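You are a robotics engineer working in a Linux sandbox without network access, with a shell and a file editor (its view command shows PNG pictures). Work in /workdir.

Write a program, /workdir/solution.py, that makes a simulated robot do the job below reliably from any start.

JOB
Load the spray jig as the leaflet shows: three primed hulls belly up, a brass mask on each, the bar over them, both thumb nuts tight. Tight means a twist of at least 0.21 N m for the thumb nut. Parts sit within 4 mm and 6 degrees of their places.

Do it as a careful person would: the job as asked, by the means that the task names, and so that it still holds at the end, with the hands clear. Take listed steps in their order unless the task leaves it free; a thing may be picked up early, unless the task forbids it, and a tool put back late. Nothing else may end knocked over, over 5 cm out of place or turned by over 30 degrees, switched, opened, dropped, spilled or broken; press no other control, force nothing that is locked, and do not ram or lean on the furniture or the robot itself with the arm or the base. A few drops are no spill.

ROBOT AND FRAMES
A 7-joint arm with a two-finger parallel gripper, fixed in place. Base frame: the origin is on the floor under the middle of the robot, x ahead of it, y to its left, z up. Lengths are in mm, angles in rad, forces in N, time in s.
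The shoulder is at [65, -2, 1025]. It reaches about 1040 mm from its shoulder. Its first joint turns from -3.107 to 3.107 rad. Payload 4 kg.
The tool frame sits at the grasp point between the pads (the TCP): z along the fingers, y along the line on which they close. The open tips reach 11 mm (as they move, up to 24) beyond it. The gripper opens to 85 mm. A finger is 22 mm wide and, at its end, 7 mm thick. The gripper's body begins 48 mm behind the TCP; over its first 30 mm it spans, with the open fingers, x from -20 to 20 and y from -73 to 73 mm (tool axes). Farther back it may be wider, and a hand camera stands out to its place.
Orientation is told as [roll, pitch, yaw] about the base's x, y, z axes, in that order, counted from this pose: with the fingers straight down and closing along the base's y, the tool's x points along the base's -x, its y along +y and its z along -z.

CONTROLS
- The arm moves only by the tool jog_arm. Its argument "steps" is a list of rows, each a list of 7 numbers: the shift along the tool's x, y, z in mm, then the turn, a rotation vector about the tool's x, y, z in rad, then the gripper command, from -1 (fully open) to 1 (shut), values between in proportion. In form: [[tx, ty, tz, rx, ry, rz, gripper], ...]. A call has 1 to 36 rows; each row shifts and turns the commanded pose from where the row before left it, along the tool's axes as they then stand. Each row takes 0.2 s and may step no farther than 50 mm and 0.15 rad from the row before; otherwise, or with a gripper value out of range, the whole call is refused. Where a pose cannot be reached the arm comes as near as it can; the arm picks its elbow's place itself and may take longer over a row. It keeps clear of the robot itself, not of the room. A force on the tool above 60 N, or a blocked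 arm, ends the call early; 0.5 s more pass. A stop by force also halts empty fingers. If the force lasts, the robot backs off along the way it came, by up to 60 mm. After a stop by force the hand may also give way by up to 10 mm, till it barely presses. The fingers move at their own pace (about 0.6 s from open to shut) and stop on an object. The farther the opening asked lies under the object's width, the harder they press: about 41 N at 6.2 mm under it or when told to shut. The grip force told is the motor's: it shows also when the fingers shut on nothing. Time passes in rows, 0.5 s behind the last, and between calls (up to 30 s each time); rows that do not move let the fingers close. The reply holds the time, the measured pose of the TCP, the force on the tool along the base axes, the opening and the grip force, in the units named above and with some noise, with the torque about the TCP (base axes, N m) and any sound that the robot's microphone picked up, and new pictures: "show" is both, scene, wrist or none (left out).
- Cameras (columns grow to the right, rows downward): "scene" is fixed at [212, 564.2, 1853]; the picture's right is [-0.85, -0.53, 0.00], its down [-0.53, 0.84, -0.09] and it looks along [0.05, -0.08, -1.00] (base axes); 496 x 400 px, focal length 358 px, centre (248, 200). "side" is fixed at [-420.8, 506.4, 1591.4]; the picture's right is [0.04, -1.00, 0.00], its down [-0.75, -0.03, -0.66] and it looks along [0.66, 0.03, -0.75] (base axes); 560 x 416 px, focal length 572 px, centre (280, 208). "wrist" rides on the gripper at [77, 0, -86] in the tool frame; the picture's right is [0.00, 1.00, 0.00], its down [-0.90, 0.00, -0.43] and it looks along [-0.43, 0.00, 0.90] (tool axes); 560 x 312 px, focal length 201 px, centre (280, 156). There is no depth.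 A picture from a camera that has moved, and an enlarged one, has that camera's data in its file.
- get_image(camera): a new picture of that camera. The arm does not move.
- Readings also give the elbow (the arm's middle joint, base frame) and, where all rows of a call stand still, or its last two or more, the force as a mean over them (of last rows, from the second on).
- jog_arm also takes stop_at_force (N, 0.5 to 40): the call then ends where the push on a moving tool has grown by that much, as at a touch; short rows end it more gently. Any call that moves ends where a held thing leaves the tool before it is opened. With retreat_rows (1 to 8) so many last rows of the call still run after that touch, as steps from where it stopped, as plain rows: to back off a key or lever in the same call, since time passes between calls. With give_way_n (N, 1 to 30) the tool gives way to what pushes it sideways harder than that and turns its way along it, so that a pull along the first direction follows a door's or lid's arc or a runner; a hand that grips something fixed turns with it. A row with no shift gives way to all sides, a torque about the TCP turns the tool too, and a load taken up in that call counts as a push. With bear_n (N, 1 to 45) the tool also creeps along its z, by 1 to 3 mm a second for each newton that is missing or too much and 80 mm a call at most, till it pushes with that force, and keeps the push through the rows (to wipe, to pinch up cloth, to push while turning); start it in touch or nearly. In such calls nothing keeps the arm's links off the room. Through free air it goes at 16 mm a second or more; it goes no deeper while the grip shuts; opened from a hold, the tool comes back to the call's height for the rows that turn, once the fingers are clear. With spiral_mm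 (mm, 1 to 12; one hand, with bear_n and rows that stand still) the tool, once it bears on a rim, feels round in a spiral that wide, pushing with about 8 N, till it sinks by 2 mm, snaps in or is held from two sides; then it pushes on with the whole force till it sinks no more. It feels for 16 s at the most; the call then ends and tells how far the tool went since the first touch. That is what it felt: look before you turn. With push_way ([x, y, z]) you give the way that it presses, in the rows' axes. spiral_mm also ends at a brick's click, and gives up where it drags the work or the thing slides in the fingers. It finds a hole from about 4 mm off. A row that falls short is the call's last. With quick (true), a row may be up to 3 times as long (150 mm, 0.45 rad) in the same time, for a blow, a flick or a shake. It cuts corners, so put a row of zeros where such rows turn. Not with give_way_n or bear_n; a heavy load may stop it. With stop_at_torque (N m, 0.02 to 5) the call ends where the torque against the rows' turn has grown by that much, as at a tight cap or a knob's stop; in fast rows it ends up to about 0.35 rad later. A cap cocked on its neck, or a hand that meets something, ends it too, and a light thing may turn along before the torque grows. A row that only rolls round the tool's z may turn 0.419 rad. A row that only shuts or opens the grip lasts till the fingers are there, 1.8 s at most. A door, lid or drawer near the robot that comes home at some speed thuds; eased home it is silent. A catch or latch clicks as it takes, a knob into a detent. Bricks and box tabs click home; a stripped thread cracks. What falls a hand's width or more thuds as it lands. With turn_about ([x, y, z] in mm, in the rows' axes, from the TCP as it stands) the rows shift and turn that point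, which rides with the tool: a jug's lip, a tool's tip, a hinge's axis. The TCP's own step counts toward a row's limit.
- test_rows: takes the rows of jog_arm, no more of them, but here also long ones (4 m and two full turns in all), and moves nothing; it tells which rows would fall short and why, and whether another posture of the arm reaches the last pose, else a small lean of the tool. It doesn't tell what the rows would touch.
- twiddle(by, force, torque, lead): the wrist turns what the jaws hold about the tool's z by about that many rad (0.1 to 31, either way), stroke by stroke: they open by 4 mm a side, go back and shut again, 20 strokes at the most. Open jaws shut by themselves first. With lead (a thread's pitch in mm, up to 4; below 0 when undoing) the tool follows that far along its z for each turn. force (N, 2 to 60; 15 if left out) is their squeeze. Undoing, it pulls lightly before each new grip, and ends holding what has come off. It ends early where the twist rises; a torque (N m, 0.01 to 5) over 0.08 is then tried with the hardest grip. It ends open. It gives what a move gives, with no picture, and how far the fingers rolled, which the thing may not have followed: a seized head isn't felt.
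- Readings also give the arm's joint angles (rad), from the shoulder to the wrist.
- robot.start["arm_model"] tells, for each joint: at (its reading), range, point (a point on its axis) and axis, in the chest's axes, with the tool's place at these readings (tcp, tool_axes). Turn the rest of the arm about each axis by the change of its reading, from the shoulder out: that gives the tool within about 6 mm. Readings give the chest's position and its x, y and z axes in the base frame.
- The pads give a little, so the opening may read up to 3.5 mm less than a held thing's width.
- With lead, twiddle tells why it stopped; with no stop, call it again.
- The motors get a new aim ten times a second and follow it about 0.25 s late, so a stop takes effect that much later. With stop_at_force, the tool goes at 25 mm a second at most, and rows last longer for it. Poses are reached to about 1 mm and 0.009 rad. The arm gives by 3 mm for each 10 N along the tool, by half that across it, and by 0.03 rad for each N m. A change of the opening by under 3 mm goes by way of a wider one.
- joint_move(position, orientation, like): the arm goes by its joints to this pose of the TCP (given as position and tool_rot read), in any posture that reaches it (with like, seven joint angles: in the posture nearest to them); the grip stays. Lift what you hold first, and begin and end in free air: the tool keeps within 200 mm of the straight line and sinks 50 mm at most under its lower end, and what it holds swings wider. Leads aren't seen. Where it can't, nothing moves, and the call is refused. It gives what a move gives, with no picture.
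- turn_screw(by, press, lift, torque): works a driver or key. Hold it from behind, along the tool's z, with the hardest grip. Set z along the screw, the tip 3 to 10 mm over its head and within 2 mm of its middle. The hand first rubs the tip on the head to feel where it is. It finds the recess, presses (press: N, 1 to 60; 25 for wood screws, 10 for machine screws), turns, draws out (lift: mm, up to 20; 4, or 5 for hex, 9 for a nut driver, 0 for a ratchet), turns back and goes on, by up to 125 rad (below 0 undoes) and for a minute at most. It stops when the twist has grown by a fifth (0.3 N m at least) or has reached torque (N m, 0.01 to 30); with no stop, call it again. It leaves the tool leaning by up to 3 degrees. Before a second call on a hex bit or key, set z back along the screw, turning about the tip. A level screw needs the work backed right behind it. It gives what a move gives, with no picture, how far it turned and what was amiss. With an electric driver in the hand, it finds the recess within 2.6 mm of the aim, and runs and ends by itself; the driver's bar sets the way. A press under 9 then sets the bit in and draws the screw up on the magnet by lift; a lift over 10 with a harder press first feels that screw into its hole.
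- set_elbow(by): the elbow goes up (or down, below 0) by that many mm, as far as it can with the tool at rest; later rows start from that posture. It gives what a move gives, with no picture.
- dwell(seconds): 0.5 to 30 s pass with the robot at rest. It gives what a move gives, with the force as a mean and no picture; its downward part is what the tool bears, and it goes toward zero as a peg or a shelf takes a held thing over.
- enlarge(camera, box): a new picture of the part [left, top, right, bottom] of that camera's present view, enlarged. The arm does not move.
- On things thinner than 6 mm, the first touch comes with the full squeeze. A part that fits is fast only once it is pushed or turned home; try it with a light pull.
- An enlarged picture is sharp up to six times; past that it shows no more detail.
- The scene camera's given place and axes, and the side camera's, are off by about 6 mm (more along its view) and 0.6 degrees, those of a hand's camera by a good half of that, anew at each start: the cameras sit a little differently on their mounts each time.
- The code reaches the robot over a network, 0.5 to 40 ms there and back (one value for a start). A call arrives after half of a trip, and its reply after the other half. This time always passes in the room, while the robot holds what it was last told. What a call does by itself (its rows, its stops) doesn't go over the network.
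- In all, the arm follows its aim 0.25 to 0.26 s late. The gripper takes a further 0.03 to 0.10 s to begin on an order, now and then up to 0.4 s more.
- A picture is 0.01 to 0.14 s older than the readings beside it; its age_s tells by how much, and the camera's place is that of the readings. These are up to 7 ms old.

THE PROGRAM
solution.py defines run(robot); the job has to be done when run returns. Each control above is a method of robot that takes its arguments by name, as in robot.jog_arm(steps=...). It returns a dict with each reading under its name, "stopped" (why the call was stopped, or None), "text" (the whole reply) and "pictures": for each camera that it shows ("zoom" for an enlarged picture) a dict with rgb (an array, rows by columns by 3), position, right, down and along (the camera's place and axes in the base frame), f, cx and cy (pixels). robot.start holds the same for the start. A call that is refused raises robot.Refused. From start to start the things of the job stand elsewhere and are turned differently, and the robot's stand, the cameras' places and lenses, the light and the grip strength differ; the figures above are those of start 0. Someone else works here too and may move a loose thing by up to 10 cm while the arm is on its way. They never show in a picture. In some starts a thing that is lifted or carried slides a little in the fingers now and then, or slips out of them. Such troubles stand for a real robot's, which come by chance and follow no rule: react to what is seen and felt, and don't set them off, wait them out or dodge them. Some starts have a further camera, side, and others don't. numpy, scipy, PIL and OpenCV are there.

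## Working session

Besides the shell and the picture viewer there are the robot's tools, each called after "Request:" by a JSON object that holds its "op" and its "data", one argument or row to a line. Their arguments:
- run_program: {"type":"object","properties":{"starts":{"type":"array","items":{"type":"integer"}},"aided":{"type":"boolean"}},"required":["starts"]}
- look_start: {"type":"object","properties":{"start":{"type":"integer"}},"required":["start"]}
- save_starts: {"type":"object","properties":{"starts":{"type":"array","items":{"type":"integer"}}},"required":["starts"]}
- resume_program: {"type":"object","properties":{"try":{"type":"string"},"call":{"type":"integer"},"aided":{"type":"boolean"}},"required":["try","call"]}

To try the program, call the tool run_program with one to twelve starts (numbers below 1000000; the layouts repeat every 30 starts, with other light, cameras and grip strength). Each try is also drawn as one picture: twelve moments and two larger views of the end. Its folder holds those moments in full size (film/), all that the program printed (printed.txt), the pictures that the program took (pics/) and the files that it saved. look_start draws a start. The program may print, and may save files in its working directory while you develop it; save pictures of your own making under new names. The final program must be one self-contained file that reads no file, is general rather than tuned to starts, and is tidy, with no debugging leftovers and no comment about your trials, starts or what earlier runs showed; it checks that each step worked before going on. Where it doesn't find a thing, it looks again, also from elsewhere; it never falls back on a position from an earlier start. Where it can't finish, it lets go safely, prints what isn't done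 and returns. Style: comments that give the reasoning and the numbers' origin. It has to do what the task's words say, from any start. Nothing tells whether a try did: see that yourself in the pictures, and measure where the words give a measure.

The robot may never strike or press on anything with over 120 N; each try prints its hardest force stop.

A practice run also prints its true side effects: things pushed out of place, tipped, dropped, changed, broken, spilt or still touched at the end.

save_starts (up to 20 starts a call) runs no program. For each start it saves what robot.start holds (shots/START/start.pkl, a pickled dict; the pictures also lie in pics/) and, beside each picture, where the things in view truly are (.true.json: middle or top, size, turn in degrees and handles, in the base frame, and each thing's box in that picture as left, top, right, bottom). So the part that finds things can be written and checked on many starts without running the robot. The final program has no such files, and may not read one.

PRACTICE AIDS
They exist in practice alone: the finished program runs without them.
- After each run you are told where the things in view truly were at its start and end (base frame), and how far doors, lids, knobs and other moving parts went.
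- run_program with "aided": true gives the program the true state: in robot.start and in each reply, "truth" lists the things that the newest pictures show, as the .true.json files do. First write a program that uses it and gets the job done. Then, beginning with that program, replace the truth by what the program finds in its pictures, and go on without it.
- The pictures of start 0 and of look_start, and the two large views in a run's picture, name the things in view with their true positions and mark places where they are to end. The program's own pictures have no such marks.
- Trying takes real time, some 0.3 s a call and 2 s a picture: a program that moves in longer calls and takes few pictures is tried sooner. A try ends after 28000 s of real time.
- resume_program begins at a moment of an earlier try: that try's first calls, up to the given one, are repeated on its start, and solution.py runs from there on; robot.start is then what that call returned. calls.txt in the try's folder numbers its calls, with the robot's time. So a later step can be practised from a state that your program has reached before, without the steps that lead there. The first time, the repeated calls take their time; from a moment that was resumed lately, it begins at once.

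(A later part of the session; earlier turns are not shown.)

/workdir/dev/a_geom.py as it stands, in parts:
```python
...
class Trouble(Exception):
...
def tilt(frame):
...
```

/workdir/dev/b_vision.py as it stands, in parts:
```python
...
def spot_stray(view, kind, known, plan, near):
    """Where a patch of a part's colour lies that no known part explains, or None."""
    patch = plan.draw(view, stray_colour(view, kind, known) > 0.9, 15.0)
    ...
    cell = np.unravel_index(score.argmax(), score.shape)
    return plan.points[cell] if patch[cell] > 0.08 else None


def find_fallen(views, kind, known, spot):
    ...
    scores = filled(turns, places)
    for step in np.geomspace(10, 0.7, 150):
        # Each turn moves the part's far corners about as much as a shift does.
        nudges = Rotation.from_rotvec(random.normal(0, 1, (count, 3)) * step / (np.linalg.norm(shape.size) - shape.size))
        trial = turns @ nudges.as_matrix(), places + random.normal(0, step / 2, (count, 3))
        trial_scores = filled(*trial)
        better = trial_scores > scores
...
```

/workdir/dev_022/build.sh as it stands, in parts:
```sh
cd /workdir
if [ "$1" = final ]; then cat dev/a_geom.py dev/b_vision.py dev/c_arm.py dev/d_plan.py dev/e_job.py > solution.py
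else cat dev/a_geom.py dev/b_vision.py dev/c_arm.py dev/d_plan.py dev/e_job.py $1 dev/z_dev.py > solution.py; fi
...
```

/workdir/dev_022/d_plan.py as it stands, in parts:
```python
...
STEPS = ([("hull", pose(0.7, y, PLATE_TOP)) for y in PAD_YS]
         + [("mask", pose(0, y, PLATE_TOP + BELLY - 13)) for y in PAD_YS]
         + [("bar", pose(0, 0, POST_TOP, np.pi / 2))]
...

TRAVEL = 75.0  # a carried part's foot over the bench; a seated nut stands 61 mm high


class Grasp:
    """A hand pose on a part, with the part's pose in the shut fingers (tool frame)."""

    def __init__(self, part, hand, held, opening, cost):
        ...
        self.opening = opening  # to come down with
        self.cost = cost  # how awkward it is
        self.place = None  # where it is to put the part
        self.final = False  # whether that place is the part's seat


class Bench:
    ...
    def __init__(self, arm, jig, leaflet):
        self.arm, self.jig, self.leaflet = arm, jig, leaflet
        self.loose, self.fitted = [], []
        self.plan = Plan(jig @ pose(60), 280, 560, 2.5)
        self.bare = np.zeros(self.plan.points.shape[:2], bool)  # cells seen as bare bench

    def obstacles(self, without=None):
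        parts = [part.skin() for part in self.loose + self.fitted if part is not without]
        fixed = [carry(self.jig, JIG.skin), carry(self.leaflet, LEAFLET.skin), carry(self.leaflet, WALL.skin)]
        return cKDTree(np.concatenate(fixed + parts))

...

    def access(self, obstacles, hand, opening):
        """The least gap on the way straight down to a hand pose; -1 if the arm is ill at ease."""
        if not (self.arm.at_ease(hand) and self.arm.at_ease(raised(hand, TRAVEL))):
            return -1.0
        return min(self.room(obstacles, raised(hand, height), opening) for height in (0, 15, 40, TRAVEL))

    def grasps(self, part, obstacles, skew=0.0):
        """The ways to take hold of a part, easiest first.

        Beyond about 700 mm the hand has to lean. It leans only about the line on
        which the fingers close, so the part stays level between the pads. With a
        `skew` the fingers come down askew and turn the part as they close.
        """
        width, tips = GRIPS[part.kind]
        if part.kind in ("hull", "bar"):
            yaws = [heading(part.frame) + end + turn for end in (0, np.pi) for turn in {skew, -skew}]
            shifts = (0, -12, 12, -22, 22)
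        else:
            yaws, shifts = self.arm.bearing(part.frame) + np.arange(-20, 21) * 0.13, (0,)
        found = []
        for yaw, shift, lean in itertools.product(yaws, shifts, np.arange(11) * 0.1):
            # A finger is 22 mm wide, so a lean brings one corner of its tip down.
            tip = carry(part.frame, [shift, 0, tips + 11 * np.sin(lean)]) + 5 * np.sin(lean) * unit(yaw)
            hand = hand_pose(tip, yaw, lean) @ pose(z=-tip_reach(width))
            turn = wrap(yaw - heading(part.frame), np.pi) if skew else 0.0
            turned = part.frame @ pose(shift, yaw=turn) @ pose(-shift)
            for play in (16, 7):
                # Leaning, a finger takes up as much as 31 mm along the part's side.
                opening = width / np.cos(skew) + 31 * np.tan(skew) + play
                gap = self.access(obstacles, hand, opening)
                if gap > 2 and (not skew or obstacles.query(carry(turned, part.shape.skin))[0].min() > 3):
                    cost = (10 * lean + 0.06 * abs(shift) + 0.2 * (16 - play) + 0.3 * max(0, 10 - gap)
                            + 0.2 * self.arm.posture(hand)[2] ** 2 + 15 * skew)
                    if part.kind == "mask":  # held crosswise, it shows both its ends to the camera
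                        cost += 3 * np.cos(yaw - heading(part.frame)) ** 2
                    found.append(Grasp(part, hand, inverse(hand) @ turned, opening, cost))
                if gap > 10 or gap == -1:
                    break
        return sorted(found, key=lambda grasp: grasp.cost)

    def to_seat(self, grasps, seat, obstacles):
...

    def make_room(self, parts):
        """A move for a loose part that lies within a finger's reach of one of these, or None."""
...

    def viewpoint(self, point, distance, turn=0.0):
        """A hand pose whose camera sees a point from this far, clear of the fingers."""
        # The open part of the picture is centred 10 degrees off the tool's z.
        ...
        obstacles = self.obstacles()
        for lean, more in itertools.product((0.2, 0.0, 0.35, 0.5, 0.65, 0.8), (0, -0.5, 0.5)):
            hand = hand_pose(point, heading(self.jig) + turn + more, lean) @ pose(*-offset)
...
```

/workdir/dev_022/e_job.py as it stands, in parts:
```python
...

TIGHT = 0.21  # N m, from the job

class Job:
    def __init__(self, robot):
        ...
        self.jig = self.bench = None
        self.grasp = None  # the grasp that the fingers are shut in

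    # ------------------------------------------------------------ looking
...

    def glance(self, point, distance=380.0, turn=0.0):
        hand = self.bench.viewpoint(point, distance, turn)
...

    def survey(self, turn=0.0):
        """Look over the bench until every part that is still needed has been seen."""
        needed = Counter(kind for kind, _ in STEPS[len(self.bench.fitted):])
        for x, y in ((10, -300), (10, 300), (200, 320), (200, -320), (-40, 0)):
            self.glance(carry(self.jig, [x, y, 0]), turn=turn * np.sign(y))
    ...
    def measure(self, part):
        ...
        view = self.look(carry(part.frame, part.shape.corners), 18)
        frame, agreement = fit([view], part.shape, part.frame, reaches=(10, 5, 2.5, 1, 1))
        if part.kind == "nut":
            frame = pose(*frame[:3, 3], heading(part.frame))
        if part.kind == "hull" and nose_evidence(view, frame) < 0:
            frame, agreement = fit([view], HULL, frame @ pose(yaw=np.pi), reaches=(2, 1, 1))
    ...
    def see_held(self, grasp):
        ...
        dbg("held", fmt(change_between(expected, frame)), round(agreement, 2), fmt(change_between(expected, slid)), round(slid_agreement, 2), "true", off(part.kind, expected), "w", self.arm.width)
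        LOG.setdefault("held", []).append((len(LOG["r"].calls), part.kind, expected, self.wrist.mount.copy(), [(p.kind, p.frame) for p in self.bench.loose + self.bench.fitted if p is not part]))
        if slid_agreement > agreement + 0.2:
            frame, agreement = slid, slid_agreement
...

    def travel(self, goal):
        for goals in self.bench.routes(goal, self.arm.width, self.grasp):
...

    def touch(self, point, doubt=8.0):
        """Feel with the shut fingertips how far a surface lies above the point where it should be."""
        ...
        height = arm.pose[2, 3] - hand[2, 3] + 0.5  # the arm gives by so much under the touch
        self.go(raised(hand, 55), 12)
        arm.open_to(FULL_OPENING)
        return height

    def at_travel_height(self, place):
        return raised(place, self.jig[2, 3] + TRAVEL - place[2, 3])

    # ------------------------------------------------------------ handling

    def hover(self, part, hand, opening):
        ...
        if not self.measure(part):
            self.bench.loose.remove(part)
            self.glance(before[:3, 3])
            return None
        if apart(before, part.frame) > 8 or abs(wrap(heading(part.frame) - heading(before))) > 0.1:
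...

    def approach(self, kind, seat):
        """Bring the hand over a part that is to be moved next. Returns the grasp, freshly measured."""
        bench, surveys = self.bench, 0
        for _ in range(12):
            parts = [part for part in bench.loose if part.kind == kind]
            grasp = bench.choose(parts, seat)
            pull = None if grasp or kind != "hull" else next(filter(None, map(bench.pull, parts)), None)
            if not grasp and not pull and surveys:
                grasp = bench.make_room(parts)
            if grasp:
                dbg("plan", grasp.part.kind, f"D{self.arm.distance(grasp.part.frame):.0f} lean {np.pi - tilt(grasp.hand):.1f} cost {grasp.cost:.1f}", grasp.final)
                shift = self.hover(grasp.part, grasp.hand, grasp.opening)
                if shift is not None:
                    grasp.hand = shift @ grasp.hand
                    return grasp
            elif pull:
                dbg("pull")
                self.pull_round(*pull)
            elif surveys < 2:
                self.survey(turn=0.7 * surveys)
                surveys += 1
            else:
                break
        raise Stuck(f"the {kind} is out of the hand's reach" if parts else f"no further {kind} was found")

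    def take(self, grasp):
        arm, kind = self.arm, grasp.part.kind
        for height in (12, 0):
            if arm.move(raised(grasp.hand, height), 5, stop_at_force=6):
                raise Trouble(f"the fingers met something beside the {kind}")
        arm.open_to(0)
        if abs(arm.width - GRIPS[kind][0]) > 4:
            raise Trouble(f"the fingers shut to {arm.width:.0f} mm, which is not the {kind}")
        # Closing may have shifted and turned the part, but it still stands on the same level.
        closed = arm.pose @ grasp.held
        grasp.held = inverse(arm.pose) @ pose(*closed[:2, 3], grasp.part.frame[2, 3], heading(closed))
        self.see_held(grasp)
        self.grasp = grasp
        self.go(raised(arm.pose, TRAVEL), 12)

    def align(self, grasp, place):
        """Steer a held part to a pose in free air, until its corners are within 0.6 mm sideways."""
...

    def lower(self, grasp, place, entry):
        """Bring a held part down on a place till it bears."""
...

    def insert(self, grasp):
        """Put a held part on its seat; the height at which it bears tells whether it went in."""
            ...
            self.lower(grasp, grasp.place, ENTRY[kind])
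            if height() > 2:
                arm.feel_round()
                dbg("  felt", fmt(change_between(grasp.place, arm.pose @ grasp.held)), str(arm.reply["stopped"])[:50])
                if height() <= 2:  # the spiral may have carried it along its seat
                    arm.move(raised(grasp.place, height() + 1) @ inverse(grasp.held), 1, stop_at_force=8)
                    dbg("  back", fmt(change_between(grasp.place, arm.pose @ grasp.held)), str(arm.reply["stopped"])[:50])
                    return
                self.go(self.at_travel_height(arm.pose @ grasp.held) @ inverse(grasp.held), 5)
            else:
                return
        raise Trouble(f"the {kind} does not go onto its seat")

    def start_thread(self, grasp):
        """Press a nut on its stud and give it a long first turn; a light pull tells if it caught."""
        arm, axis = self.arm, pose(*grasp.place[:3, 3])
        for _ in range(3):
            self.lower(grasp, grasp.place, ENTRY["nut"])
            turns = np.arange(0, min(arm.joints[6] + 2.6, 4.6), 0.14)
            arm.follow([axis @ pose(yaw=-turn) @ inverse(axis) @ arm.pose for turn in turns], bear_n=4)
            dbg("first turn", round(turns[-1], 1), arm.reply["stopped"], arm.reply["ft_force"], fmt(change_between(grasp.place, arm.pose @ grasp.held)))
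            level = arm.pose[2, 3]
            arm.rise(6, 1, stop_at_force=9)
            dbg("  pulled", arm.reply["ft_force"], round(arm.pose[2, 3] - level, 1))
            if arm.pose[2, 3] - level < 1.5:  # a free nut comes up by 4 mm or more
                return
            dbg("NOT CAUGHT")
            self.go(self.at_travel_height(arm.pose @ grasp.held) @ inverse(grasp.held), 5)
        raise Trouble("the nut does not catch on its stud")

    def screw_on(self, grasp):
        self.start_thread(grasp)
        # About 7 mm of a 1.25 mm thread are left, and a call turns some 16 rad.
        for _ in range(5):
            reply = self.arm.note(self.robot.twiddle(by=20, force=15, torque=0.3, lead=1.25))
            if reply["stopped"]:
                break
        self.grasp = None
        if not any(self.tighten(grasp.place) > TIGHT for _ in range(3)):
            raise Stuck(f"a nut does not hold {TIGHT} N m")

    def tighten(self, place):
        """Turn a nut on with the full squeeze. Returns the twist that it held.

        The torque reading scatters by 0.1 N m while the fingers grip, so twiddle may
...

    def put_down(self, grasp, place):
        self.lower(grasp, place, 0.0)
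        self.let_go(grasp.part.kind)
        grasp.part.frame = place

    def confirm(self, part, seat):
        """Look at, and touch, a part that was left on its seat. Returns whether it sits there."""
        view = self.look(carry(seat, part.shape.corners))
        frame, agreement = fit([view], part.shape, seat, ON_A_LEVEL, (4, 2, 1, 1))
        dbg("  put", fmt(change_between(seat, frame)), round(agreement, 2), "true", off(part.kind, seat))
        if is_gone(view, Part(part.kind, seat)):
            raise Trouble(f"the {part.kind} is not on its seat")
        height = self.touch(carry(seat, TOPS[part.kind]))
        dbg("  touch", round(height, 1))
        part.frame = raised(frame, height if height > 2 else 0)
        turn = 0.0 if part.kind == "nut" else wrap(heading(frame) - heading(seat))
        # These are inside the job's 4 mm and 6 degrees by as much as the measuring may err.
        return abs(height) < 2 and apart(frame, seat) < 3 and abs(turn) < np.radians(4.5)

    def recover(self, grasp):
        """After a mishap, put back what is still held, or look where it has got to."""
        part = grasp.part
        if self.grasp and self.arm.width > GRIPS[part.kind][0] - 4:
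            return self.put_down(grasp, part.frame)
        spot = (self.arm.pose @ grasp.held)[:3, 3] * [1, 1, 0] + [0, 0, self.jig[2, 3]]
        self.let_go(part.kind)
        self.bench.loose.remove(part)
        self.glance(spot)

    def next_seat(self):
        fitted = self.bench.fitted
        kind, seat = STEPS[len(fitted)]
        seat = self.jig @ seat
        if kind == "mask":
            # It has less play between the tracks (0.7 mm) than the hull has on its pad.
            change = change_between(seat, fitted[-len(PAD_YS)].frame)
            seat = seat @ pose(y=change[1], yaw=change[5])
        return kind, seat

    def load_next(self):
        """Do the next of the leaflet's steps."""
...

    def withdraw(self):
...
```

```bash
cd /workdir; python3 - <<'E'
def sub(path, old, new):
    s=open(path).read(); assert s.count(old)==1,(path,old,s.count(old)); open(path,'w').write(s.replace(old,new))
def between(path, a, b, new):
    s=open(path).read(); i=s.index(a); j=s.index(b,i) if b else len(s); open(path,'w').write(s[:i]+new+s[j:])
a='dev/a_geom.py'; b='dev/b_vision.py'; c='dev/c_arm.py'; d='dev/d_plan.py'; e='dev/e_job.py'
sub(b,'''    for step in np.geomspace(10, 0.7, 150):
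        # Each turn moves the part's far corners about as much as a shift does.
        nudges = Rotation.from_rotvec(random.normal(0, 1, (count, 3)) * step / (np.linalg.norm(shape.size) - shape.size))
        trial = turns @ nudges.as_matrix(), places + random.normal(0, step / 2, (count, 3))
''','''    levers = np.sqrt(shape.size @ shape.size - shape.size ** 2) / 2  # from each axis to the corners
    for step in np.geomspace(5, 0.35, 150):
        nudges = Rotation.from_rotvec(random.normal(0, step, (count, 3)) / levers)
        trial = turns @ nudges.as_matrix(), places + random.normal(0, step, (count, 3))
''')

# ---- planning
sub(d,'''         + [("mask", pose(0, y, PLATE_TOP + BELLY - 13)) for y in PAD_YS]''','''         + [("mask", pose(0, y, PLATE_TOP + BELLY - 13)) for y in reversed(PAD_YS)]''')
sub(d,'''TRAVEL = 75.0  # a carried part's foot over the bench; a seated nut stands 61 mm high
''','''TRAVEL = 75.0  # a carried part's foot over the bench; a seated nut stands 61 mm high

# Leaning farther, the hand would bring its camera (below 0) or its body down on the bench.
LEAST_LEAN, MOST_LEAN = -0.5, 1.0
''')
sub(d,'''        self.cost = cost  # how awkward it is
''','''        self.cost = cost  # how awkward it is
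        self.lean = np.arctan2(held[0, 2], -held[2, 2])  # the hand's, with the part upright
''')
sub(d,'''        self.final = False  # whether that place is the part's seat
''','''        self.final = False  # whether that place is the part's seat
        self.taken = False  # whether the fingers have had hold of the part
''')
sub(d,'''        self.loose, self.fitted = [], []
''','''        self.loose, self.fitted = [], []
        self.bumps = []  # hand poses on the way to which the fingers met something
''')
sub(d,'''        fixed = [carry(self.jig, JIG.skin), carry(self.leaflet, LEAFLET.skin), carry(self.leaflet, WALL.skin)]
''','''        fixed = [carry(self.jig, np.r_[JIG.skin, PADS.skin]), carry(self.leaflet, np.r_[LEAFLET.skin, WALL.skin])]
''')
between(d,'    def access(self','    def make_room','''    def access(self, obstacles, hand, opening):
        """The least gap on the way straight down to a hand pose; -1 if that is ruled out."""
        balls = hand_balls(opening)
        if (np.min(carry(hand, balls[:, :3])[:, 2] - balls[:, 3]) < self.jig[2, 3] + 0.5
                or not (self.arm.at_ease(hand) and self.arm.at_ease(raised(hand, TRAVEL)))):
            return -1.0
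        return min(self.room(obstacles, raised(hand, height), opening) for height in (0, 15, 40, TRAVEL))

    def is_on_bench(self, part):
        return part.is_level() and part.frame[2, 3] < self.jig[2, 3] + 1

    def upright_holds(self, part, skew):
        """(hand pose, the part's pose once the fingers are shut, awkwardness) for a part on its foot.

        Beyond about 700 mm the hand has to lean. It leans only about the line on
        which the fingers close, so the part stays level between the pads. With a
        `skew` the fingers come down askew and turn the part as they close.
        """
        width, tips = GRIPS[part.kind]
        if part.kind in ("hull", "bar"):
            yaws = [end + turn for end in (0, np.pi) for turn in {skew, -skew}]
            shifts = (0, -12, 12, -22, 22)
        else:
            yaws = self.arm.bearing(part.frame) - heading(part.frame) + np.arange(-20, 21) * 0.13
            shifts = (0,)
        lifts = (0,) if self.is_on_bench(part) else (0, 4)  # to keep the tips off what it lies on
        for yaw, shift, lean, lift in itertools.product(yaws, shifts, np.linspace(0, MOST_LEAN, 11), lifts):
            # A finger is 22 mm wide, so a lean brings one corner of its tip down.
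            tip = [shift, 0, tips + lift + 11 * np.sin(lean)] + 5 * np.sin(lean) * unit(yaw)
            cost = 10 * lean + 0.06 * abs(shift) + 0.3 * lift + 15 * skew
            if part.kind == "mask":  # held crosswise, it shows both its ends to the camera
                cost += 3 * np.cos(yaw) ** 2
            yield (part.frame @ hand_pose(tip, yaw, lean) @ pose(z=-tip_reach(width)),
                   part.frame @ pose(shift, yaw=wrap(yaw, np.pi) if skew else 0.0) @ pose(-shift), cost)

    def tipped_holds(self, part):
        """The same for a nut or a mask that has tipped over.

        The fingers close level across its axis, so that a change of the lean turns it upright.
        """
        axis = part.frame[:3, 2]
        yaws = np.arctan2(axis[1], axis[0]) + np.arange(12) * np.pi / 6
        middle = carry(part.frame, [0, 0, {"nut": 13, "mask": 34}[part.kind]])  # of the knob or the peg
        for yaw, lean, depth in itertools.product(
                yaws if axis[2] < -0.97 else yaws[::6], np.linspace(LEAST_LEAN, MOST_LEAN, 16), (7, 4, 1)):
            hand = hand_pose(middle, yaw, lean) @ pose(z=depth - tip_reach(GRIPS[part.kind][0]))
            needed = np.arctan2(axis @ hand[:3, 0], -axis @ hand[:3, 2])
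            yield hand, part.frame, 15 * abs(needed - np.clip(needed, LEAST_LEAN, MOST_LEAN)) + 3 * abs(lean) - depth

    def grasps(self, part, obstacles, skew=0.0):
        """The ways to take hold of a part that keep clear of other things, easiest first."""
        tipped = part.kind in ("nut", "mask") and tilt(part.frame) > 0.5
        found = []
        for hand, closed, cost in self.tipped_holds(part) if tipped else self.upright_holds(part, skew):
            for play in (16, 7):
                # Leaning, a finger takes up as much as 31 mm along the part's side.
                opening = GRIPS[part.kind][0] / np.cos(skew) + 31 * np.tan(skew) + play
                gap = self.access(obstacles, hand, opening)
                if gap > 2 and (not skew or obstacles.query(carry(closed, part.shape.skin))[0].min() > 3):
                    bumped = sum(np.abs(bump - hand)[:3].dot([30, 30, 30, 1]).max() < 10 for bump in self.bumps)
                    strain = 0.2 * (16 - play) + 0.3 * max(0, 10 - gap) + 0.2 * self.arm.posture(hand)[2] ** 2
                    found.append(Grasp(part, hand, inverse(hand) @ closed, opening, cost + strain + 5 * bumped))
                if gap > 10 or gap == -1:
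                    break
        return sorted(found, key=lambda grasp: grasp.cost)

    def to_seat(self, grasps, seat, obstacles):
        """The easiest of these grasps that can also put the part on its seat, or None."""
        for grasp in grasps:
            kind = grasp.part.kind
            # A nut is screwed on about the tool's axis, so it has to be held straight.
            if not grasp.part.is_level() or grasp.lean > (0.01 if kind == "nut" else 0.25):
                continue
            turns = {"hull": [0], "nut": np.arange(12) * np.pi / 6}.get(kind, [0, np.pi])
            hands = [seat @ pose(yaw=turn) @ inverse(grasp.held) for turn in turns]
            # A nut comes with the wrist wound back, for a long first turn.
            roll = 2.1 if kind == "nut" else 0.0
            for hand in sorted(hands, key=lambda hand: abs(self.arm.posture(hand)[2] - roll)):
                if self.access(obstacles, hand, GRIPS[kind][0] + 8) > 1:
                    grasp.place, grasp.final = hand @ grasp.held, True
                    return grasp
        return None

    def to_rest(self, grasps, obstacles):
        """A grasp that moves its part to bare bench where it is easier to take, or None."""
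        room = cv2.distanceTransform(self.bare.astype(np.uint8), cv2.DIST_L2, 5) * self.plan.cell
        spots = [pose(*spot) for spot in self.plan.points[::8, ::8][room[::8, ::8] > 25]]
        for grasp in grasps[:4]:
            part, options = grasp.part, []
            # The part as nearly upright as the hand can hold it, standing on the origin.
            rest = hand_pose([0, 0, 0], 0, np.clip(grasp.lean, LEAST_LEAN, MOST_LEAN)) @ grasp.held
            rest[:3, 3] -= np.r_[carry(rest, part.shape.middle)[:2], carry(rest, part.shape.corners)[:, 2].min()]
            for spot, turn in itertools.product(spots, (0, -0.4, 0.4, -0.8, 0.8, -1.3, 1.3)):
                distance = self.arm.distance(spot)
                # A hull's nose that points at the robot asks for a roll that the wrist lacks.
                nose_in = part.kind == "hull" and abs(wrap(turn + heading(rest))) > 2.6
                if 420 < distance < max(self.arm.distance(part.frame) - 40, 660) and not nose_in:
                    options.append((max(distance - 660, 0) + 0.2 * apart(spot, part.frame) + 30 * abs(turn),
                                    spot @ pose(yaw=self.arm.bearing(spot) + turn) @ rest))
            for _, place in sorted(options, key=lambda option: option[0]):
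                points = carry(place, part.shape.skin[::8])
                if (self.plan.read(room, points).min() > 12 and obstacles.query(points)[0].min() > 22
                        and self.access(obstacles, place @ inverse(grasp.held), grasp.opening) > 5):
                    grasp.place = place
                    return grasp
        return None

    def choose(self, parts, seat):
        """The best next move for one of these parts: to the seat if that can be done."""
        obstacles = {part: self.obstacles(part) for part in parts}
        plain = {part: self.grasps(part, obstacles[part]) for part in parts}
        moves = [self.to_seat(plain[part], seat, obstacles[part]) for part in parts]
        if not any(moves):
            moves = [self.to_rest(plain[part], obstacles[part]) for part in parts]
        for skew in (0.15, 0.3, 0.45):
            if not any(moves):
                moves = [self.to_rest(self.grasps(part, obstacles[part], skew), obstacles[part])
                         for part in parts if part.kind == "hull"]
        return min(filter(None, moves), key=lambda grasp: grasp.cost + apart(grasp.part.frame, seat) / 200,
                   default=None)

''')
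sub(d,'''    def viewpoint(self, point, distance, turn=0.0):
        """A hand pose whose camera sees a point from this far, clear of the fingers."""''','''    def viewpoints(self, point, distance, turn, lean):
        """Hand poses, as near this turn and lean as may be, whose camera sees a point from this far."""''')
between(d,'        for lean, more in itertools.product((0.2',None,'''        for more_turn, more_lean in sorted(itertools.product((0, -0.5, 0.5, -1, 1), np.arange(-2, 5) * 0.15),
                                           key=lambda more: abs(more[0]) + 2 * abs(more[1])):
            hand = hand_pose(point, heading(self.jig) + turn + more_turn, lean + more_lean) @ pose(*-offset)
            if self.arm.at_ease(hand) and self.room(obstacles, hand, FULL_OPENING) > 25:
                yield hand


''')

# ---- the job
between(e,'    def glance(self','    def survey','''    def face(self, point, distance, turn=0.0, lean=0.2):
        """Bring the camera to bear on a point. Returns whether a way to do so was found."""
        self.arm.open_to(FULL_OPENING)
        hands = self.bench.viewpoints(point, distance, turn, lean)
        return any(self.try_travel(hand) for hand in itertools.islice(hands, 3))

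    def glance(self, point, turn=0.0):
        if self.face(point, WIDE_VIEW, turn):
            self.take_stock(self.look())

    def search(self, kind, near, fell_there):
        """Find a part that may have tipped over or come down on other things. Returns whether it did."""
        bench = self.bench
        known = bench.loose + bench.fitted
        spots = [near] if fell_there else []
        if self.face(near, WIDE_VIEW):
            view = self.look()
            view.hide([carry(bench.leaflet, LEAFLET.solids[0])])
            spots = spot_stray(view, kind, known, bench.plan, near) + spots
        for spot in spots:
            # Three views some 40 degrees apart give its height and its attitude.
            reach = SHAPES[kind].size[0] / 2 + 25
            views = [self.look(spot + box(-reach, reach, -reach, reach, 0, 60), 0)
                     for turn, lean in ((-1.0, 0.6), (0, 0), (1.0, 0.6)) if self.face(spot + [0, 0, 20], 230, turn, lean)]
            LOG.setdefault("held", []).append((len(LOG["r"].calls), len(views), kind, spot, self.wrist.mount.copy(), [(p.kind, p.frame) for p in known]))
            part = find_fallen(views, kind, known, spot) if len(views) > 1 else None
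            dbg("search", kind, len(views), (spot - near).round(), part and (pp(inverse(self.jig) @ part.frame), round(part.sureness, 2), off(kind, part.frame)))
            if part:
                if tilt(part.frame) < 0.04:  # within the fit's own scatter
                    x, y, z = part.frame[:3, 3]
                    part.frame = pose(x, y, z if z > spot[2] + 2.5 else spot[2], heading(part.frame))
                part.sureness = 1.0
                bench.loose.append(part)
                return True
        return False

''')
sub(b,'''    """Where a patch of a part's colour lies that no known part explains, or None."""''','''    """A list of at most one spot: where a patch of a part's colour lies that no known part explains."""''')
sub(b,'''    return plan.points[cell] if patch[cell] > 0.08 else None''','''    return [plan.points[cell]] if patch[cell] > 0.08 else []''')
sub(e,'''        for x, y in ((10, -300), (10, 300), (200, 320), (200, -320), (-40, 0)):''','''        for x, y in SURVEY:''')
sub(e,'''TIGHT = 0.21''','''# From this far a picture takes in one side of the bench; the spots (jig's frame) cover it all.
WIDE_VIEW = 380.0
SURVEY = ((10, -300), (10, 300), (200, 320), (200, -320), (-40, 0))

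TIGHT = 0.21''')
sub(e,'''        frame, agreement = fit([view], part.shape, part.frame, reaches=(10, 5, 2.5, 1, 1))
        if part.kind == "nut":
            frame = pose(*frame[:3, 3], heading(part.frame))
''','''        is_round = part.kind == "nut" and abs(part.frame[2, 2]) > 0.97
        frame, agreement = fit([view], part.shape, part.frame, (0, 1) if is_round else ON_A_LEVEL, (10, 5, 2.5, 1, 1))
''')
sub(e,'''        LOG.setdefault("held", []).append((len(LOG["r"].calls), part.kind, expected, self.wrist.mount.copy(), [(p.kind, p.frame) for p in self.bench.loose + self.bench.fitted if p is not part]))
''','')
between(e,'    def travel(self','    def touch','''    def try_travel(self, goal):
        """Go to a pose by the first route that is clear and in reach. Returns whether there was one."""
        for goals in self.bench.routes(goal, self.arm.width, self.grasp):
            path = self.arm.path(goals, 25.0 if self.grasp else 35.0)
            if self.arm.can_follow(path):
                self.run_path(path)
                return True
            dbg("cannot follow", len(goals))
        return False

    def travel(self, goal):
        if not self.try_travel(goal):
            raise Trouble("there is no clear way for the hand")

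    def right_wrist(self):
        """A strong lean can flip the wrist, which upsets the reckoning of its roll; flip it back up high."""
        arm = self.arm
        if arm.joints[5] < 0:
            lookout = self.lookout(arm.bearing(arm.pose))
            arm.move(pose(*(lookout - arm.pose)[:3, 3]) @ arm.pose)
            arm.unfold_to(lookout)
            dbg("UNFLIP", arm.joints)

''')
between(e,'    def approach(self','    def align','''    def approach(self, kind, seat):
        """Bring the hand over a part that is to be moved next. Returns the grasp, freshly measured."""
        bench, surveys = self.bench, 0
        for _ in range(12):
            self.right_wrist()
            parts = [part for part in bench.loose if part.kind == kind]
            # A part that has fallen on the jig comes first, as it may block the seat.
            grasp = (bench.choose([part for part in parts if not bench.is_on_bench(part)], seat)
                     or bench.choose([part for part in parts if bench.is_on_bench(part)], seat))
            pull = None if grasp or kind != "hull" else next(filter(None, map(bench.pull, parts)), None)
            if not grasp and not pull and surveys:
                grasp = bench.make_room(parts)
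            if grasp:
                dbg("plan", grasp.part.kind, f"D{self.arm.distance(grasp.part.frame):.0f} lean {np.pi - tilt(grasp.hand):.1f}/{grasp.lean:.1f} cost {grasp.cost:.1f}", grasp.final)
                shift = self.hover(grasp.part, grasp.hand, grasp.opening)
                if shift is not None:
                    grasp.hand = shift @ grasp.hand
                    return grasp
            elif pull:
                dbg("pull")
                self.pull_round(*pull)
            elif surveys < 2:
                self.survey(turn=0.7 * surveys)
                surveys += 1
            elif parts or not any(self.search(kind, carry(self.jig, [x, y, 0]), False) for x, y in SURVEY):
                break
        raise Stuck(f"the {kind} is out of the hand's reach" if parts else f"no further {kind} was found")

    def take(self, grasp):
        arm, part = self.arm, grasp.part
        for height in (12, 0):
            if arm.move(raised(grasp.hand, height), 5, stop_at_force=6):
                self.bench.bumps.append(grasp.hand)
                raise Trouble(f"the fingers met something beside the {part.kind}")
        arm.open_to(0)
        if abs(arm.width - GRIPS[part.kind][0]) > 4:
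            raise Trouble(f"the fingers shut to {arm.width:.0f} mm, which is not the {part.kind}")
        grasp.taken = True
        if part.is_level():
            # Closing may have shifted and turned the part, but it still stands on the same level.
            closed = arm.pose @ grasp.held
            grasp.held = inverse(arm.pose) @ pose(*closed[:2, 3], part.frame[2, 3], heading(closed))
            self.see_held(grasp)
        self.grasp = grasp

''')
between(e,'    def lower(self','    def insert','''    def lower(self, grasp, place, entry=None):
        """Carry a held part to a place and bring it down till it bears.

        With `entry`, the height at which it can first meet its seat, it is measured
        in the fingers and aimed just above that.
        """
        arm, part = self.arm, grasp.part

        def at_travel_height(frame):
            foot = carry(frame, part.shape.corners)[:, 2].min()
            return raised(frame, max(self.jig[2, 3] + TRAVEL - foot, 10)) @ inverse(grasp.held)

        self.go(at_travel_height(arm.pose @ grasp.held), 10)
        self.travel(at_travel_height(place))
        self.go(raised(place, (entry or 5) + 12) @ inverse(grasp.held), 10)
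        if entry:
            self.see_held(grasp)
            self.align(grasp, raised(place, entry + 3))
        stopped = arm.move(raised(place, -8) @ inverse(grasp.held), 2, stop_at_force=4)
        dbg("  down", fmt(change_between(place, arm.pose @ grasp.held)), str(stopped)[:30])
        if not self.holds(part):
            raise Trouble(f"the {part.kind} left the fingers")

    def holds(self, part):
        return self.grasp is not None and self.arm.width > GRIPS[part.kind][0] - 4

''')
between(e,'''            if height() > 2:
                arm.feel_round()''','    def tighten','''            if height() <= 2:
                return
            arm.feel_round()
            dbg("  felt", fmt(change_between(grasp.place, arm.pose @ grasp.held)), str(arm.reply["stopped"])[:50])
            if height() <= 2:  # the spiral may have carried it along its seat
                arm.move(raised(grasp.place, height() + 1) @ inverse(grasp.held), 1, stop_at_force=8)
                dbg("  back", fmt(change_between(grasp.place, arm.pose @ grasp.held)), str(arm.reply["stopped"])[:50])
                return
        raise Trouble(f"the {kind} does not go onto its seat")

    def has_caught(self):
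        """Whether a held nut withstands a light pull; a free one comes up by 4 mm or more."""
        level = self.arm.pose[2, 3]
        self.arm.rise(6, 1, stop_at_force=9)
        dbg("  pulled", self.arm.reply["ft_force"], round(self.arm.pose[2, 3] - level, 1))
        return self.arm.pose[2, 3] - level < 1.5

    def start_thread(self, grasp):
        """Press a nut on its stud and give it a long first turn."""
        arm, axis = self.arm, pose(*grasp.place[:3, 3])
        if apart(grasp.part.frame, axis) < 3 and self.has_caught():  # left there by an earlier attempt
            return
        for _ in range(3):
            self.lower(grasp, grasp.place, ENTRY["nut"])
            turns = np.arange(0, min(arm.joints[6] + 2.6, 4.6), 0.14)
            arm.follow([axis @ pose(yaw=-turn) @ inverse(axis) @ arm.pose for turn in turns], bear_n=4)
            dbg("first turn", round(turns[-1], 1), arm.reply["stopped"], arm.reply["ft_force"], fmt(change_between(grasp.place, arm.pose @ grasp.held)))
            if self.has_caught():
                return
            dbg("NOT CAUGHT")
        raise Trouble("the nut does not catch on its stud")

    def screw_on(self, grasp):
        self.start_thread(grasp)
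        self.grasp = None
        # About 7 mm of a 1.25 mm thread are left, and a call turns some 16 rad.
        for _ in range(5):
            if self.arm.note(self.robot.twiddle(by=20, force=15, torque=0.3, lead=1.25))["stopped"]:
                break
        if not any(self.tighten(grasp.place) > TIGHT for _ in range(3)):
            raise Trouble(f"a nut does not hold {TIGHT} N m")

''')
between(e,'    def put_down','    def withdraw','''    def put_down(self, grasp, place):
        part = grasp.part
        self.lower(grasp, place)
        self.let_go(part.kind)
        was_level, part.frame = part.is_level(), place
        if not was_level:  # it may have settled in any way
            self.trace_lost(part, place, True)

    def trace_lost(self, part, last_seen, fell):
        """Look for a part that is no longer where it was known to be."""
        spot = np.r_[carry(last_seen, part.shape.middle)[:2], self.jig[2, 3]]
        if part in self.bench.loose:
            self.bench.loose.remove(part)
        self.right_wrist()
        if not (fell and self.search(part.kind, spot, True)):
            self.glance(spot)

    def confirm(self, part, seat):
        """Look at, and touch, a part that was left on its seat."""
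        view = self.look(carry(seat, part.shape.corners))
        frame, agreement = fit([view], part.shape, seat, ON_A_LEVEL, (4, 2, 1, 1))
        dbg("  put", fmt(change_between(seat, frame)), round(agreement, 2), "true", off(part.kind, seat))
        turn = 0.0 if part.kind == "nut" else wrap(heading(frame) - heading(seat))
        # These limits are inside the job's 4 mm and 6 degrees by as much as the measuring may err.
        if (is_gone(view, Part(part.kind, seat)) or apart(frame, seat) > 3 or abs(turn) > np.radians(4.5)
                or abs(self.touch(carry(seat, TOPS[part.kind]))) > 2):
            raise Trouble(f"the {part.kind} does not sit on its seat")
        part.frame = frame

    def recover(self, grasp):
        """After a mishap, put back what is still held, or look where it has got to."""
        part = grasp.part
        if self.holds(part):
            self.put_down(grasp, part.frame)
        else:
            last_seen = self.arm.pose @ grasp.held
            self.let_go(part.kind)
            self.trace_lost(part, last_seen, grasp.taken or not self.bench.is_on_bench(part))

    def next_seat(self):
        fitted = self.bench.fitted
        kind, seat = STEPS[len(fitted)]
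        seat = self.jig @ seat
        if kind == "mask":
            # It has less play between the tracks (0.7 mm) than the hull has on its pad.
            hull = min(fitted, key=lambda part: apart(part.frame, seat))
            change = change_between(seat, hull.frame)
            seat = seat @ pose(y=change[1], yaw=change[5])
        return kind, seat

    def load_next(self):
        """Do the next of the leaflet's steps."""
        kind, seat = self.next_seat()
        grasp = None
        for _ in range(14):
            try:
                if grasp:
                    self.recover(grasp)
                    grasp = None
                grasp = self.approach(kind, seat)
                self.take(grasp)
                if not grasp.final:
                    self.put_down(grasp, grasp.place)
                    grasp = None
                    continue
                if kind == "nut":
                    self.screw_on(grasp)
                else:
                    self.insert(grasp)
                self.let_go(kind)
                self.confirm(grasp.part, grasp.place)
                self.bench.loose.remove(grasp.part)
                self.bench.fitted.append(grasp.part)
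                return
            except Trouble as trouble:
                dbg("TROUBLE", str(trouble)[:60], self.arm.width, pp(inverse(self.jig) @ self.arm.pose))
                reason = trouble
                if not grasp:
                    self.withdraw()
        raise Stuck(f"the {kind} could not be brought to its seat ({reason})")

''')
sub(e,'''    def at_travel_height(self, place):
        return raised(place, self.jig[2, 3] + TRAVEL - place[2, 3])

''','')
sub(e,'''        self.go(raised(hand, 55), 12)
''','''        dbg("  touch", round(height, 1))
        self.go(raised(hand, 55), 12)
''')
sub(e,'''            self.bench.loose.remove(part)
            self.glance(before[:3, 3])
            return None''','''            self.trace_lost(part, before, not self.bench.is_on_bench(part))
            return None''')
sub(e,'''        grasp = None
        for _ in range(14):''','''        grasp, reason = None, "it was only moved about"
        for _ in range(14):''')
E
cat > dev/y_drop.py <<'E'


# ======== development: drop parts on purpose
import zlib
_run_path = Job.run_path
DROP = {'rng': None, 'n': Counter()}
def run_path(self, path, **options):
    if DROP['rng'] is None: DROP['rng'] = np.random.default_rng(zlib.crc32(str(self.robot.start['position']).encode()) + SEED)
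    g, rng = self.grasp, DROP['rng']
    if g and g.final and DROP['n'][g.part.kind] < LIMIT[g.part.kind]:
        far = apart(path[0], path[-1]) > 20
        down = path[-1][2, 3] < path[0][2, 3] - 3 and not far
        if far and rng.random() < 0.6 or down and rng.random() < 0.7:
            DROP['n'][g.part.kind] += 1
            k = max(2, int(len(path) * (rng.uniform(0.4, 1.0) if far else rng.uniform(0, 1))))
            rows = self.arm.rows(path[:k + 1])[:35]
            rows[-1][6] = float(1 - 2 * (GRIPS[g.part.kind][0] + 8) / 85)
            self.arm.jog(rows + [[0, 0, 0, 0, 0, 0, rows[-1][6]]]); self.arm.open_to(0)
            dbg('DROP', g.part.kind, pp(inverse(self.jig) @ self.arm.pose @ g.held))
            raise Trouble('dropped')
    return _run_path(self, path, **options)
Job.run_path = run_path
SEED = 0
LIMIT = {'hull': 1, 'mask': 2, 'bar': 1, 'nut': 2}
E
sh dev/build.sh dev/y_drop.py; python3 -m pyflakes solution.py 2>/dev/null | head
cat > tmp/sum.sh <<'E'
for d in runs/$1_start*; do echo "== $d"; grep "TROUBLE\|felt\|NOT\|pull$\|cannot\|DROP\|search\|UNFLIP\|False$" $d/dbg.txt | grep -v "TROUBLE dropped" | cut -c1-${2:-170} | sed 's/np.float64//' | head -${3:-40}; echo twist $(grep twist $d/dbg.txt | awk '{print $3}'); done
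E
```

```text
(no output)
```

Request:
{"op": "run_program", "data": {
  "starts": [19,25,27,28,29,2],
  "aided": true
}}

```text
start 19: the program ran to its end; ended at 737 s after 455 calls; force stops 0; side effects: none; picture: runs/023_start19/film.png
truly, at the start (base frame, mm): primed hull middle [119.0, 645.0, 749.0], turned -158.0 degrees; brass belly mask middle [544.0, 415.0, 761.0], turned -60.0 degrees; primed hull middle [237.0, 716.0, 749.0], turned 151.0 degrees; brass belly mask middle [504.0, 265.0, 761.0], turned 72.0 degrees; primed hull middle [294.0, 854.0, 749.0], turned 6.0 degrees; brass belly mask middle [657.0, 375.0, 761.0], turned 62.0 degrees; clamp bar middle [251.0, 499.0, 745.0], turned -51.0 degrees; thumb nut middle [348.0, 338.0, 749.0], turned -170.0 degrees; thumb nut middle [453.0, 356.0, 749.0], turned -15.0 degrees
truly, at the end (base frame, mm): primed hull middle [99.0, 649.0, 749.0], turned 86.0 degrees; brass belly mask middle [544.0, 415.0, 761.0], turned -60.0 degrees; primed hull middle [237.0, 716.0, 749.0], turned 151.0 degrees; brass belly mask middle [504.0, 265.0, 761.0], turned 72.0 degrees; primed hull middle [294.0, 854.0, 749.0], turned 6.0 degrees; brass belly mask middle [657.0, 375.0, 761.0], turned 62.0 degrees; clamp bar middle [251.0, 499.0, 745.0], turned -51.0 degrees; thumb nut middle [348.0, 338.0, 749.0], turned -170.0 degrees; thumb nut middle [453.0, 356.0, 749.0], turned -15.0 degrees; spray jig leaflet middle [543.0, 654.0, 873.0], turned -46.0 degrees
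Not done: the hull could not be brought to its seat (dropped). Still to fit: {'hull': 3, 'mask': 3, 'bar': 1, 'nut': 2}.
cpu 164

start 25: the program ran to its end; ended at 912 s after 518 calls; force stops 0; side effects: none; picture: runs/023_start25/film.png
truly, at the start (base frame, mm): primed hull middle [75.0, 604.0, 749.0], turned 93.0 degrees; brass belly mask middle [474.0, 232.0, 761.0], turned 107.0 degrees; primed hull middle [120.0, 682.0, 749.0], turned -46.0 degrees; brass belly mask middle [501.0, 310.0, 761.0], turned -50.0 degrees; primed hull middle [200.0, 795.0, 749.0], turned -124.0 degrees; brass belly mask middle [652.0, 367.0, 761.0], turned 81.0 degrees; clamp bar middle [281.0, 349.0, 745.0], turned 133.0 degrees; thumb nut middle [189.0, 697.0, 749.0], turned -132.0 degrees; thumb nut middle [422.0, 183.0, 749.0], turned -20.0 degrees; spray jig leaflet middle [471.0, 644.0, 873.0], turned -43.0 degrees
truly, at the end (base frame, mm): primed hull middle [365.0, 455.0, 761.0], turned 45.0 degrees; brass belly mask middle [318.0, 503.0, 774.0], turned -135.0 degrees; primed hull middle [319.0, 503.0, 761.0], turned 45.0 degrees; brass belly mask middle [271.0, 549.0, 774.0], turned 45.0 degrees; primed hull middle [271.0, 549.0, 761.0], turned 45.0 degrees; brass belly mask middle [365.0, 455.0, 774.0], turned -135.0 degrees; clamp bar middle [278.0, 418.0, 745.0], turned 133.0 degrees; thumb nut middle [189.0, 697.0, 749.0], turned -132.0 degrees; thumb nut middle [422.0, 183.0, 749.0], turned -20.0 degrees; spray jig leaflet middle [471.0, 644.0, 873.0], turned -43.0 degrees
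Not done: the bar is out of the hand's reach. Still to fit: {'bar': 1, 'nut': 2}.
cpu 207

start 27: the program ran to its end; ended at 748 s after 464 calls; force stops 0; side effects: none; picture: runs/023_start27/film.png
truly, at the start (base frame, mm): primed hull middle [111.0, 523.0, 749.0], turned 142.0 degrees; brass belly mask middle [489.0, 332.0, 761.0], turned -135.0 degrees; primed hull middle [170.0, 650.0, 749.0], turned 47.0 degrees; brass belly mask middle [523.0, 222.0, 761.0], turned -93.0 degrees; primed hull middle [237.0, 804.0, 749.0], turned -6.0 degrees; brass belly mask middle [609.0, 263.0, 761.0], turned -35.0 degrees; clamp bar middle [274.0, 389.0, 745.0], turned -49.0 degrees; thumb nut middle [241.0, 628.0, 749.0], turned 137.0 degrees; thumb nut middle [422.0, 245.0, 749.0], turned 133.0 degrees
truly, at the end (base frame, mm): primed hull middle [111.0, 523.0, 749.0], turned 142.0 degrees; brass belly mask middle [489.0, 332.0, 761.0], turned -135.0 degrees; primed hull middle [84.0, 651.0, 749.0], turned 88.0 degrees; brass belly mask middle [523.0, 222.0, 761.0], turned -93.0 degrees; primed hull middle [237.0, 804.0, 749.0], turned -6.0 degrees; brass belly mask middle [609.0, 263.0, 761.0], turned -35.0 degrees; clamp bar middle [274.0, 389.0, 745.0], turned -49.0 degrees; thumb nut middle [241.0, 628.0, 749.0], turned 137.0 degrees; thumb nut middle [422.0, 245.0, 749.0], turned 133.0 degrees; spray jig leaflet middle [492.0, 587.0, 873.0], turned -49.0 degrees
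Not done: the hull could not be brought to its seat (dropped). Still to fit: {'hull': 3, 'mask': 3, 'bar': 1, 'nut': 2}.
cpu 168

start 28: the program ran to its end; ended at 1169 s after 674 calls; force stops 0; side effects: none; picture: runs/023_start28/film.png
truly, at the start (base frame, mm): primed hull middle [110.0, 514.0, 749.0], turned -87.0 degrees; brass belly mask middle [656.0, 328.0, 761.0], turned 118.0 degrees; primed hull middle [140.0, 788.0, 749.0], turned 49.0 degrees; brass belly mask middle [449.0, 170.0, 761.0], turned -9.0 degrees; primed hull middle [168.0, 662.0, 749.0], turned 143.0 degrees; brass belly mask middle [570.0, 284.0, 761.0], turned 0.0 degrees; clamp bar middle [291.0, 312.0, 745.0], turned -42.0 degrees; thumb nut middle [237.0, 595.0, 749.0], turned 63.0 degrees; thumb nut middle [498.0, 337.0, 749.0], turned 49.0 degrees; spray jig leaflet middle [469.0, 582.0, 873.0], turned -45.0 degrees
truly, at the end (base frame, mm): primed hull middle [318.0, 431.0, 761.0], turned 45.0 degrees; brass belly mask middle [656.0, 328.0, 761.0], turned 118.0 degrees; primed hull middle [272.0, 479.0, 761.0], turned 45.0 degrees; brass belly mask middle [121.0, 602.0, 761.0], turned -2.0 degrees; primed hull middle [365.0, 385.0, 761.0], turned 45.0 degrees; brass belly mask middle [570.0, 284.0, 761.0], turned 0.0 degrees; clamp bar middle [291.0, 312.0, 745.0], turned -42.0 degrees; thumb nut middle [237.0, 595.0, 749.0], turned 63.0 degrees; thumb nut middle [498.0, 337.0, 749.0], turned 49.0 degrees; spray jig leaflet middle [469.0, 582.0, 873.0], turned -45.0 degrees
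Not done: the mask could not be brought to its seat (stopped in row 10: the held thing left the tool; the commanded pose is now the measured one). Still to fit: {'mask': 3, 'bar': 1, 'nut': 2}.
cpu 274

start 29: the program ran to its end; ended at 893 s after 489 calls; force stops 0; side effects: none; picture: runs/023_start29/film.png
truly, at the start (base frame, mm): primed hull middle [279.0, 573.0, 749.0], turned -56.0 degrees; brass belly mask middle [619.0, 214.0, 761.0], turned -44.0 degrees; primed hull middle [344.0, 644.0, 749.0], turned 143.0 degrees; brass belly mask middle [680.0, 246.0, 761.0], turned -39.0 degrees; primed hull middle [259.0, 744.0, 749.0], turned -101.0 degrees; brass belly mask middle [748.0, 328.0, 761.0], turned -5.0 degrees; clamp bar middle [454.0, 344.0, 745.0], turned -41.0 degrees; thumb nut middle [464.0, 607.0, 749.0], turned -57.0 degrees; thumb nut middle [561.0, 184.0, 749.0], turned -77.0 degrees; side slide middle [104.0, 751.0, 750.0], turned -40.0 degrees
truly, at the end (base frame, mm): primed hull middle [496.0, 468.0, 761.0], turned 45.0 degrees; brass belly mask middle [491.0, 393.0, 765.0], turned 49.0 degrees; primed hull middle [543.0, 421.0, 761.0], turned 45.0 degrees; brass belly mask middle [448.0, 512.0, 774.0], turned -134.0 degrees; primed hull middle [448.0, 513.0, 761.0], turned 45.0 degrees; brass belly mask middle [496.0, 468.0, 774.0], turned 45.0 degrees; clamp bar middle [325.0, 579.0, 745.0], turned 66.0 degrees; thumb nut middle [464.0, 607.0, 749.0], turned -57.0 degrees; thumb nut middle [561.0, 184.0, 749.0], turned -77.0 degrees; spray jig leaflet middle [646.0, 618.0, 873.0], turned -45.0 degrees
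Not done: the mask is out of the hand's reach. Still to fit: {'mask': 1, 'bar': 1, 'nut': 2}.
cpu 188

start 2: the program ran to its end; ended at 1526 s after 702 calls; force stops 0; side effects: none; picture: runs/023_start2/film.png
truly, at the start (base frame, mm): primed hull middle [276.0, 339.0, 749.0], turned 107.0 degrees; brass belly mask middle [666.0, -24.0, 761.0], turned -39.0 degrees; primed hull middle [343.0, 431.0, 749.0], turned 46.0 degrees; brass belly mask middle [771.0, 12.0, 761.0], turned 154.0 degrees; primed hull middle [480.0, 574.0, 749.0], turned -151.0 degrees; brass belly mask middle [898.0, 158.0, 761.0], turned 35.0 degrees; clamp bar middle [444.0, 153.0, 745.0], turned 128.0 degrees; thumb nut middle [403.0, 379.0, 749.0], turned 11.0 degrees; thumb nut middle [684.0, -130.0, 749.0], turned 98.0 degrees; side slide middle [174.0, 469.0, 750.0], turned -40.0 degrees; side slide middle [270.0, 564.0, 750.0], turned -49.0 degrees; spray jig leaflet middle [717.0, 335.0, 873.0], turned -45.0 degrees; hull core insert middle [138.0, 555.0, 756.0], turned 129.0 degrees
truly, at the end (base frame, mm): primed hull middle [566.0, 184.0, 761.0], turned 45.0 degrees; brass belly mask middle [520.0, 230.0, 774.0], turned -135.0 degrees; primed hull middle [612.0, 137.0, 761.0], turned 45.0 degrees; brass belly mask middle [566.0, 184.0, 774.0], turned 45.0 degrees; primed hull middle [519.0, 230.0, 761.0], turned 45.0 degrees; brass belly mask middle [613.0, 137.0, 774.0], turned -135.0 degrees; clamp bar middle [566.0, 184.0, 778.0], turned 135.0 degrees; thumb nut middle [484.0, 266.0, 792.0], turned 97.0 degrees; thumb nut middle [648.0, 102.0, 792.0], turned 93.0 degrees; spray jig leaflet middle [717.0, 335.0, 873.0], turned -45.0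 degrees
The jig is loaded and both nuts are tight.
cpu 202
```

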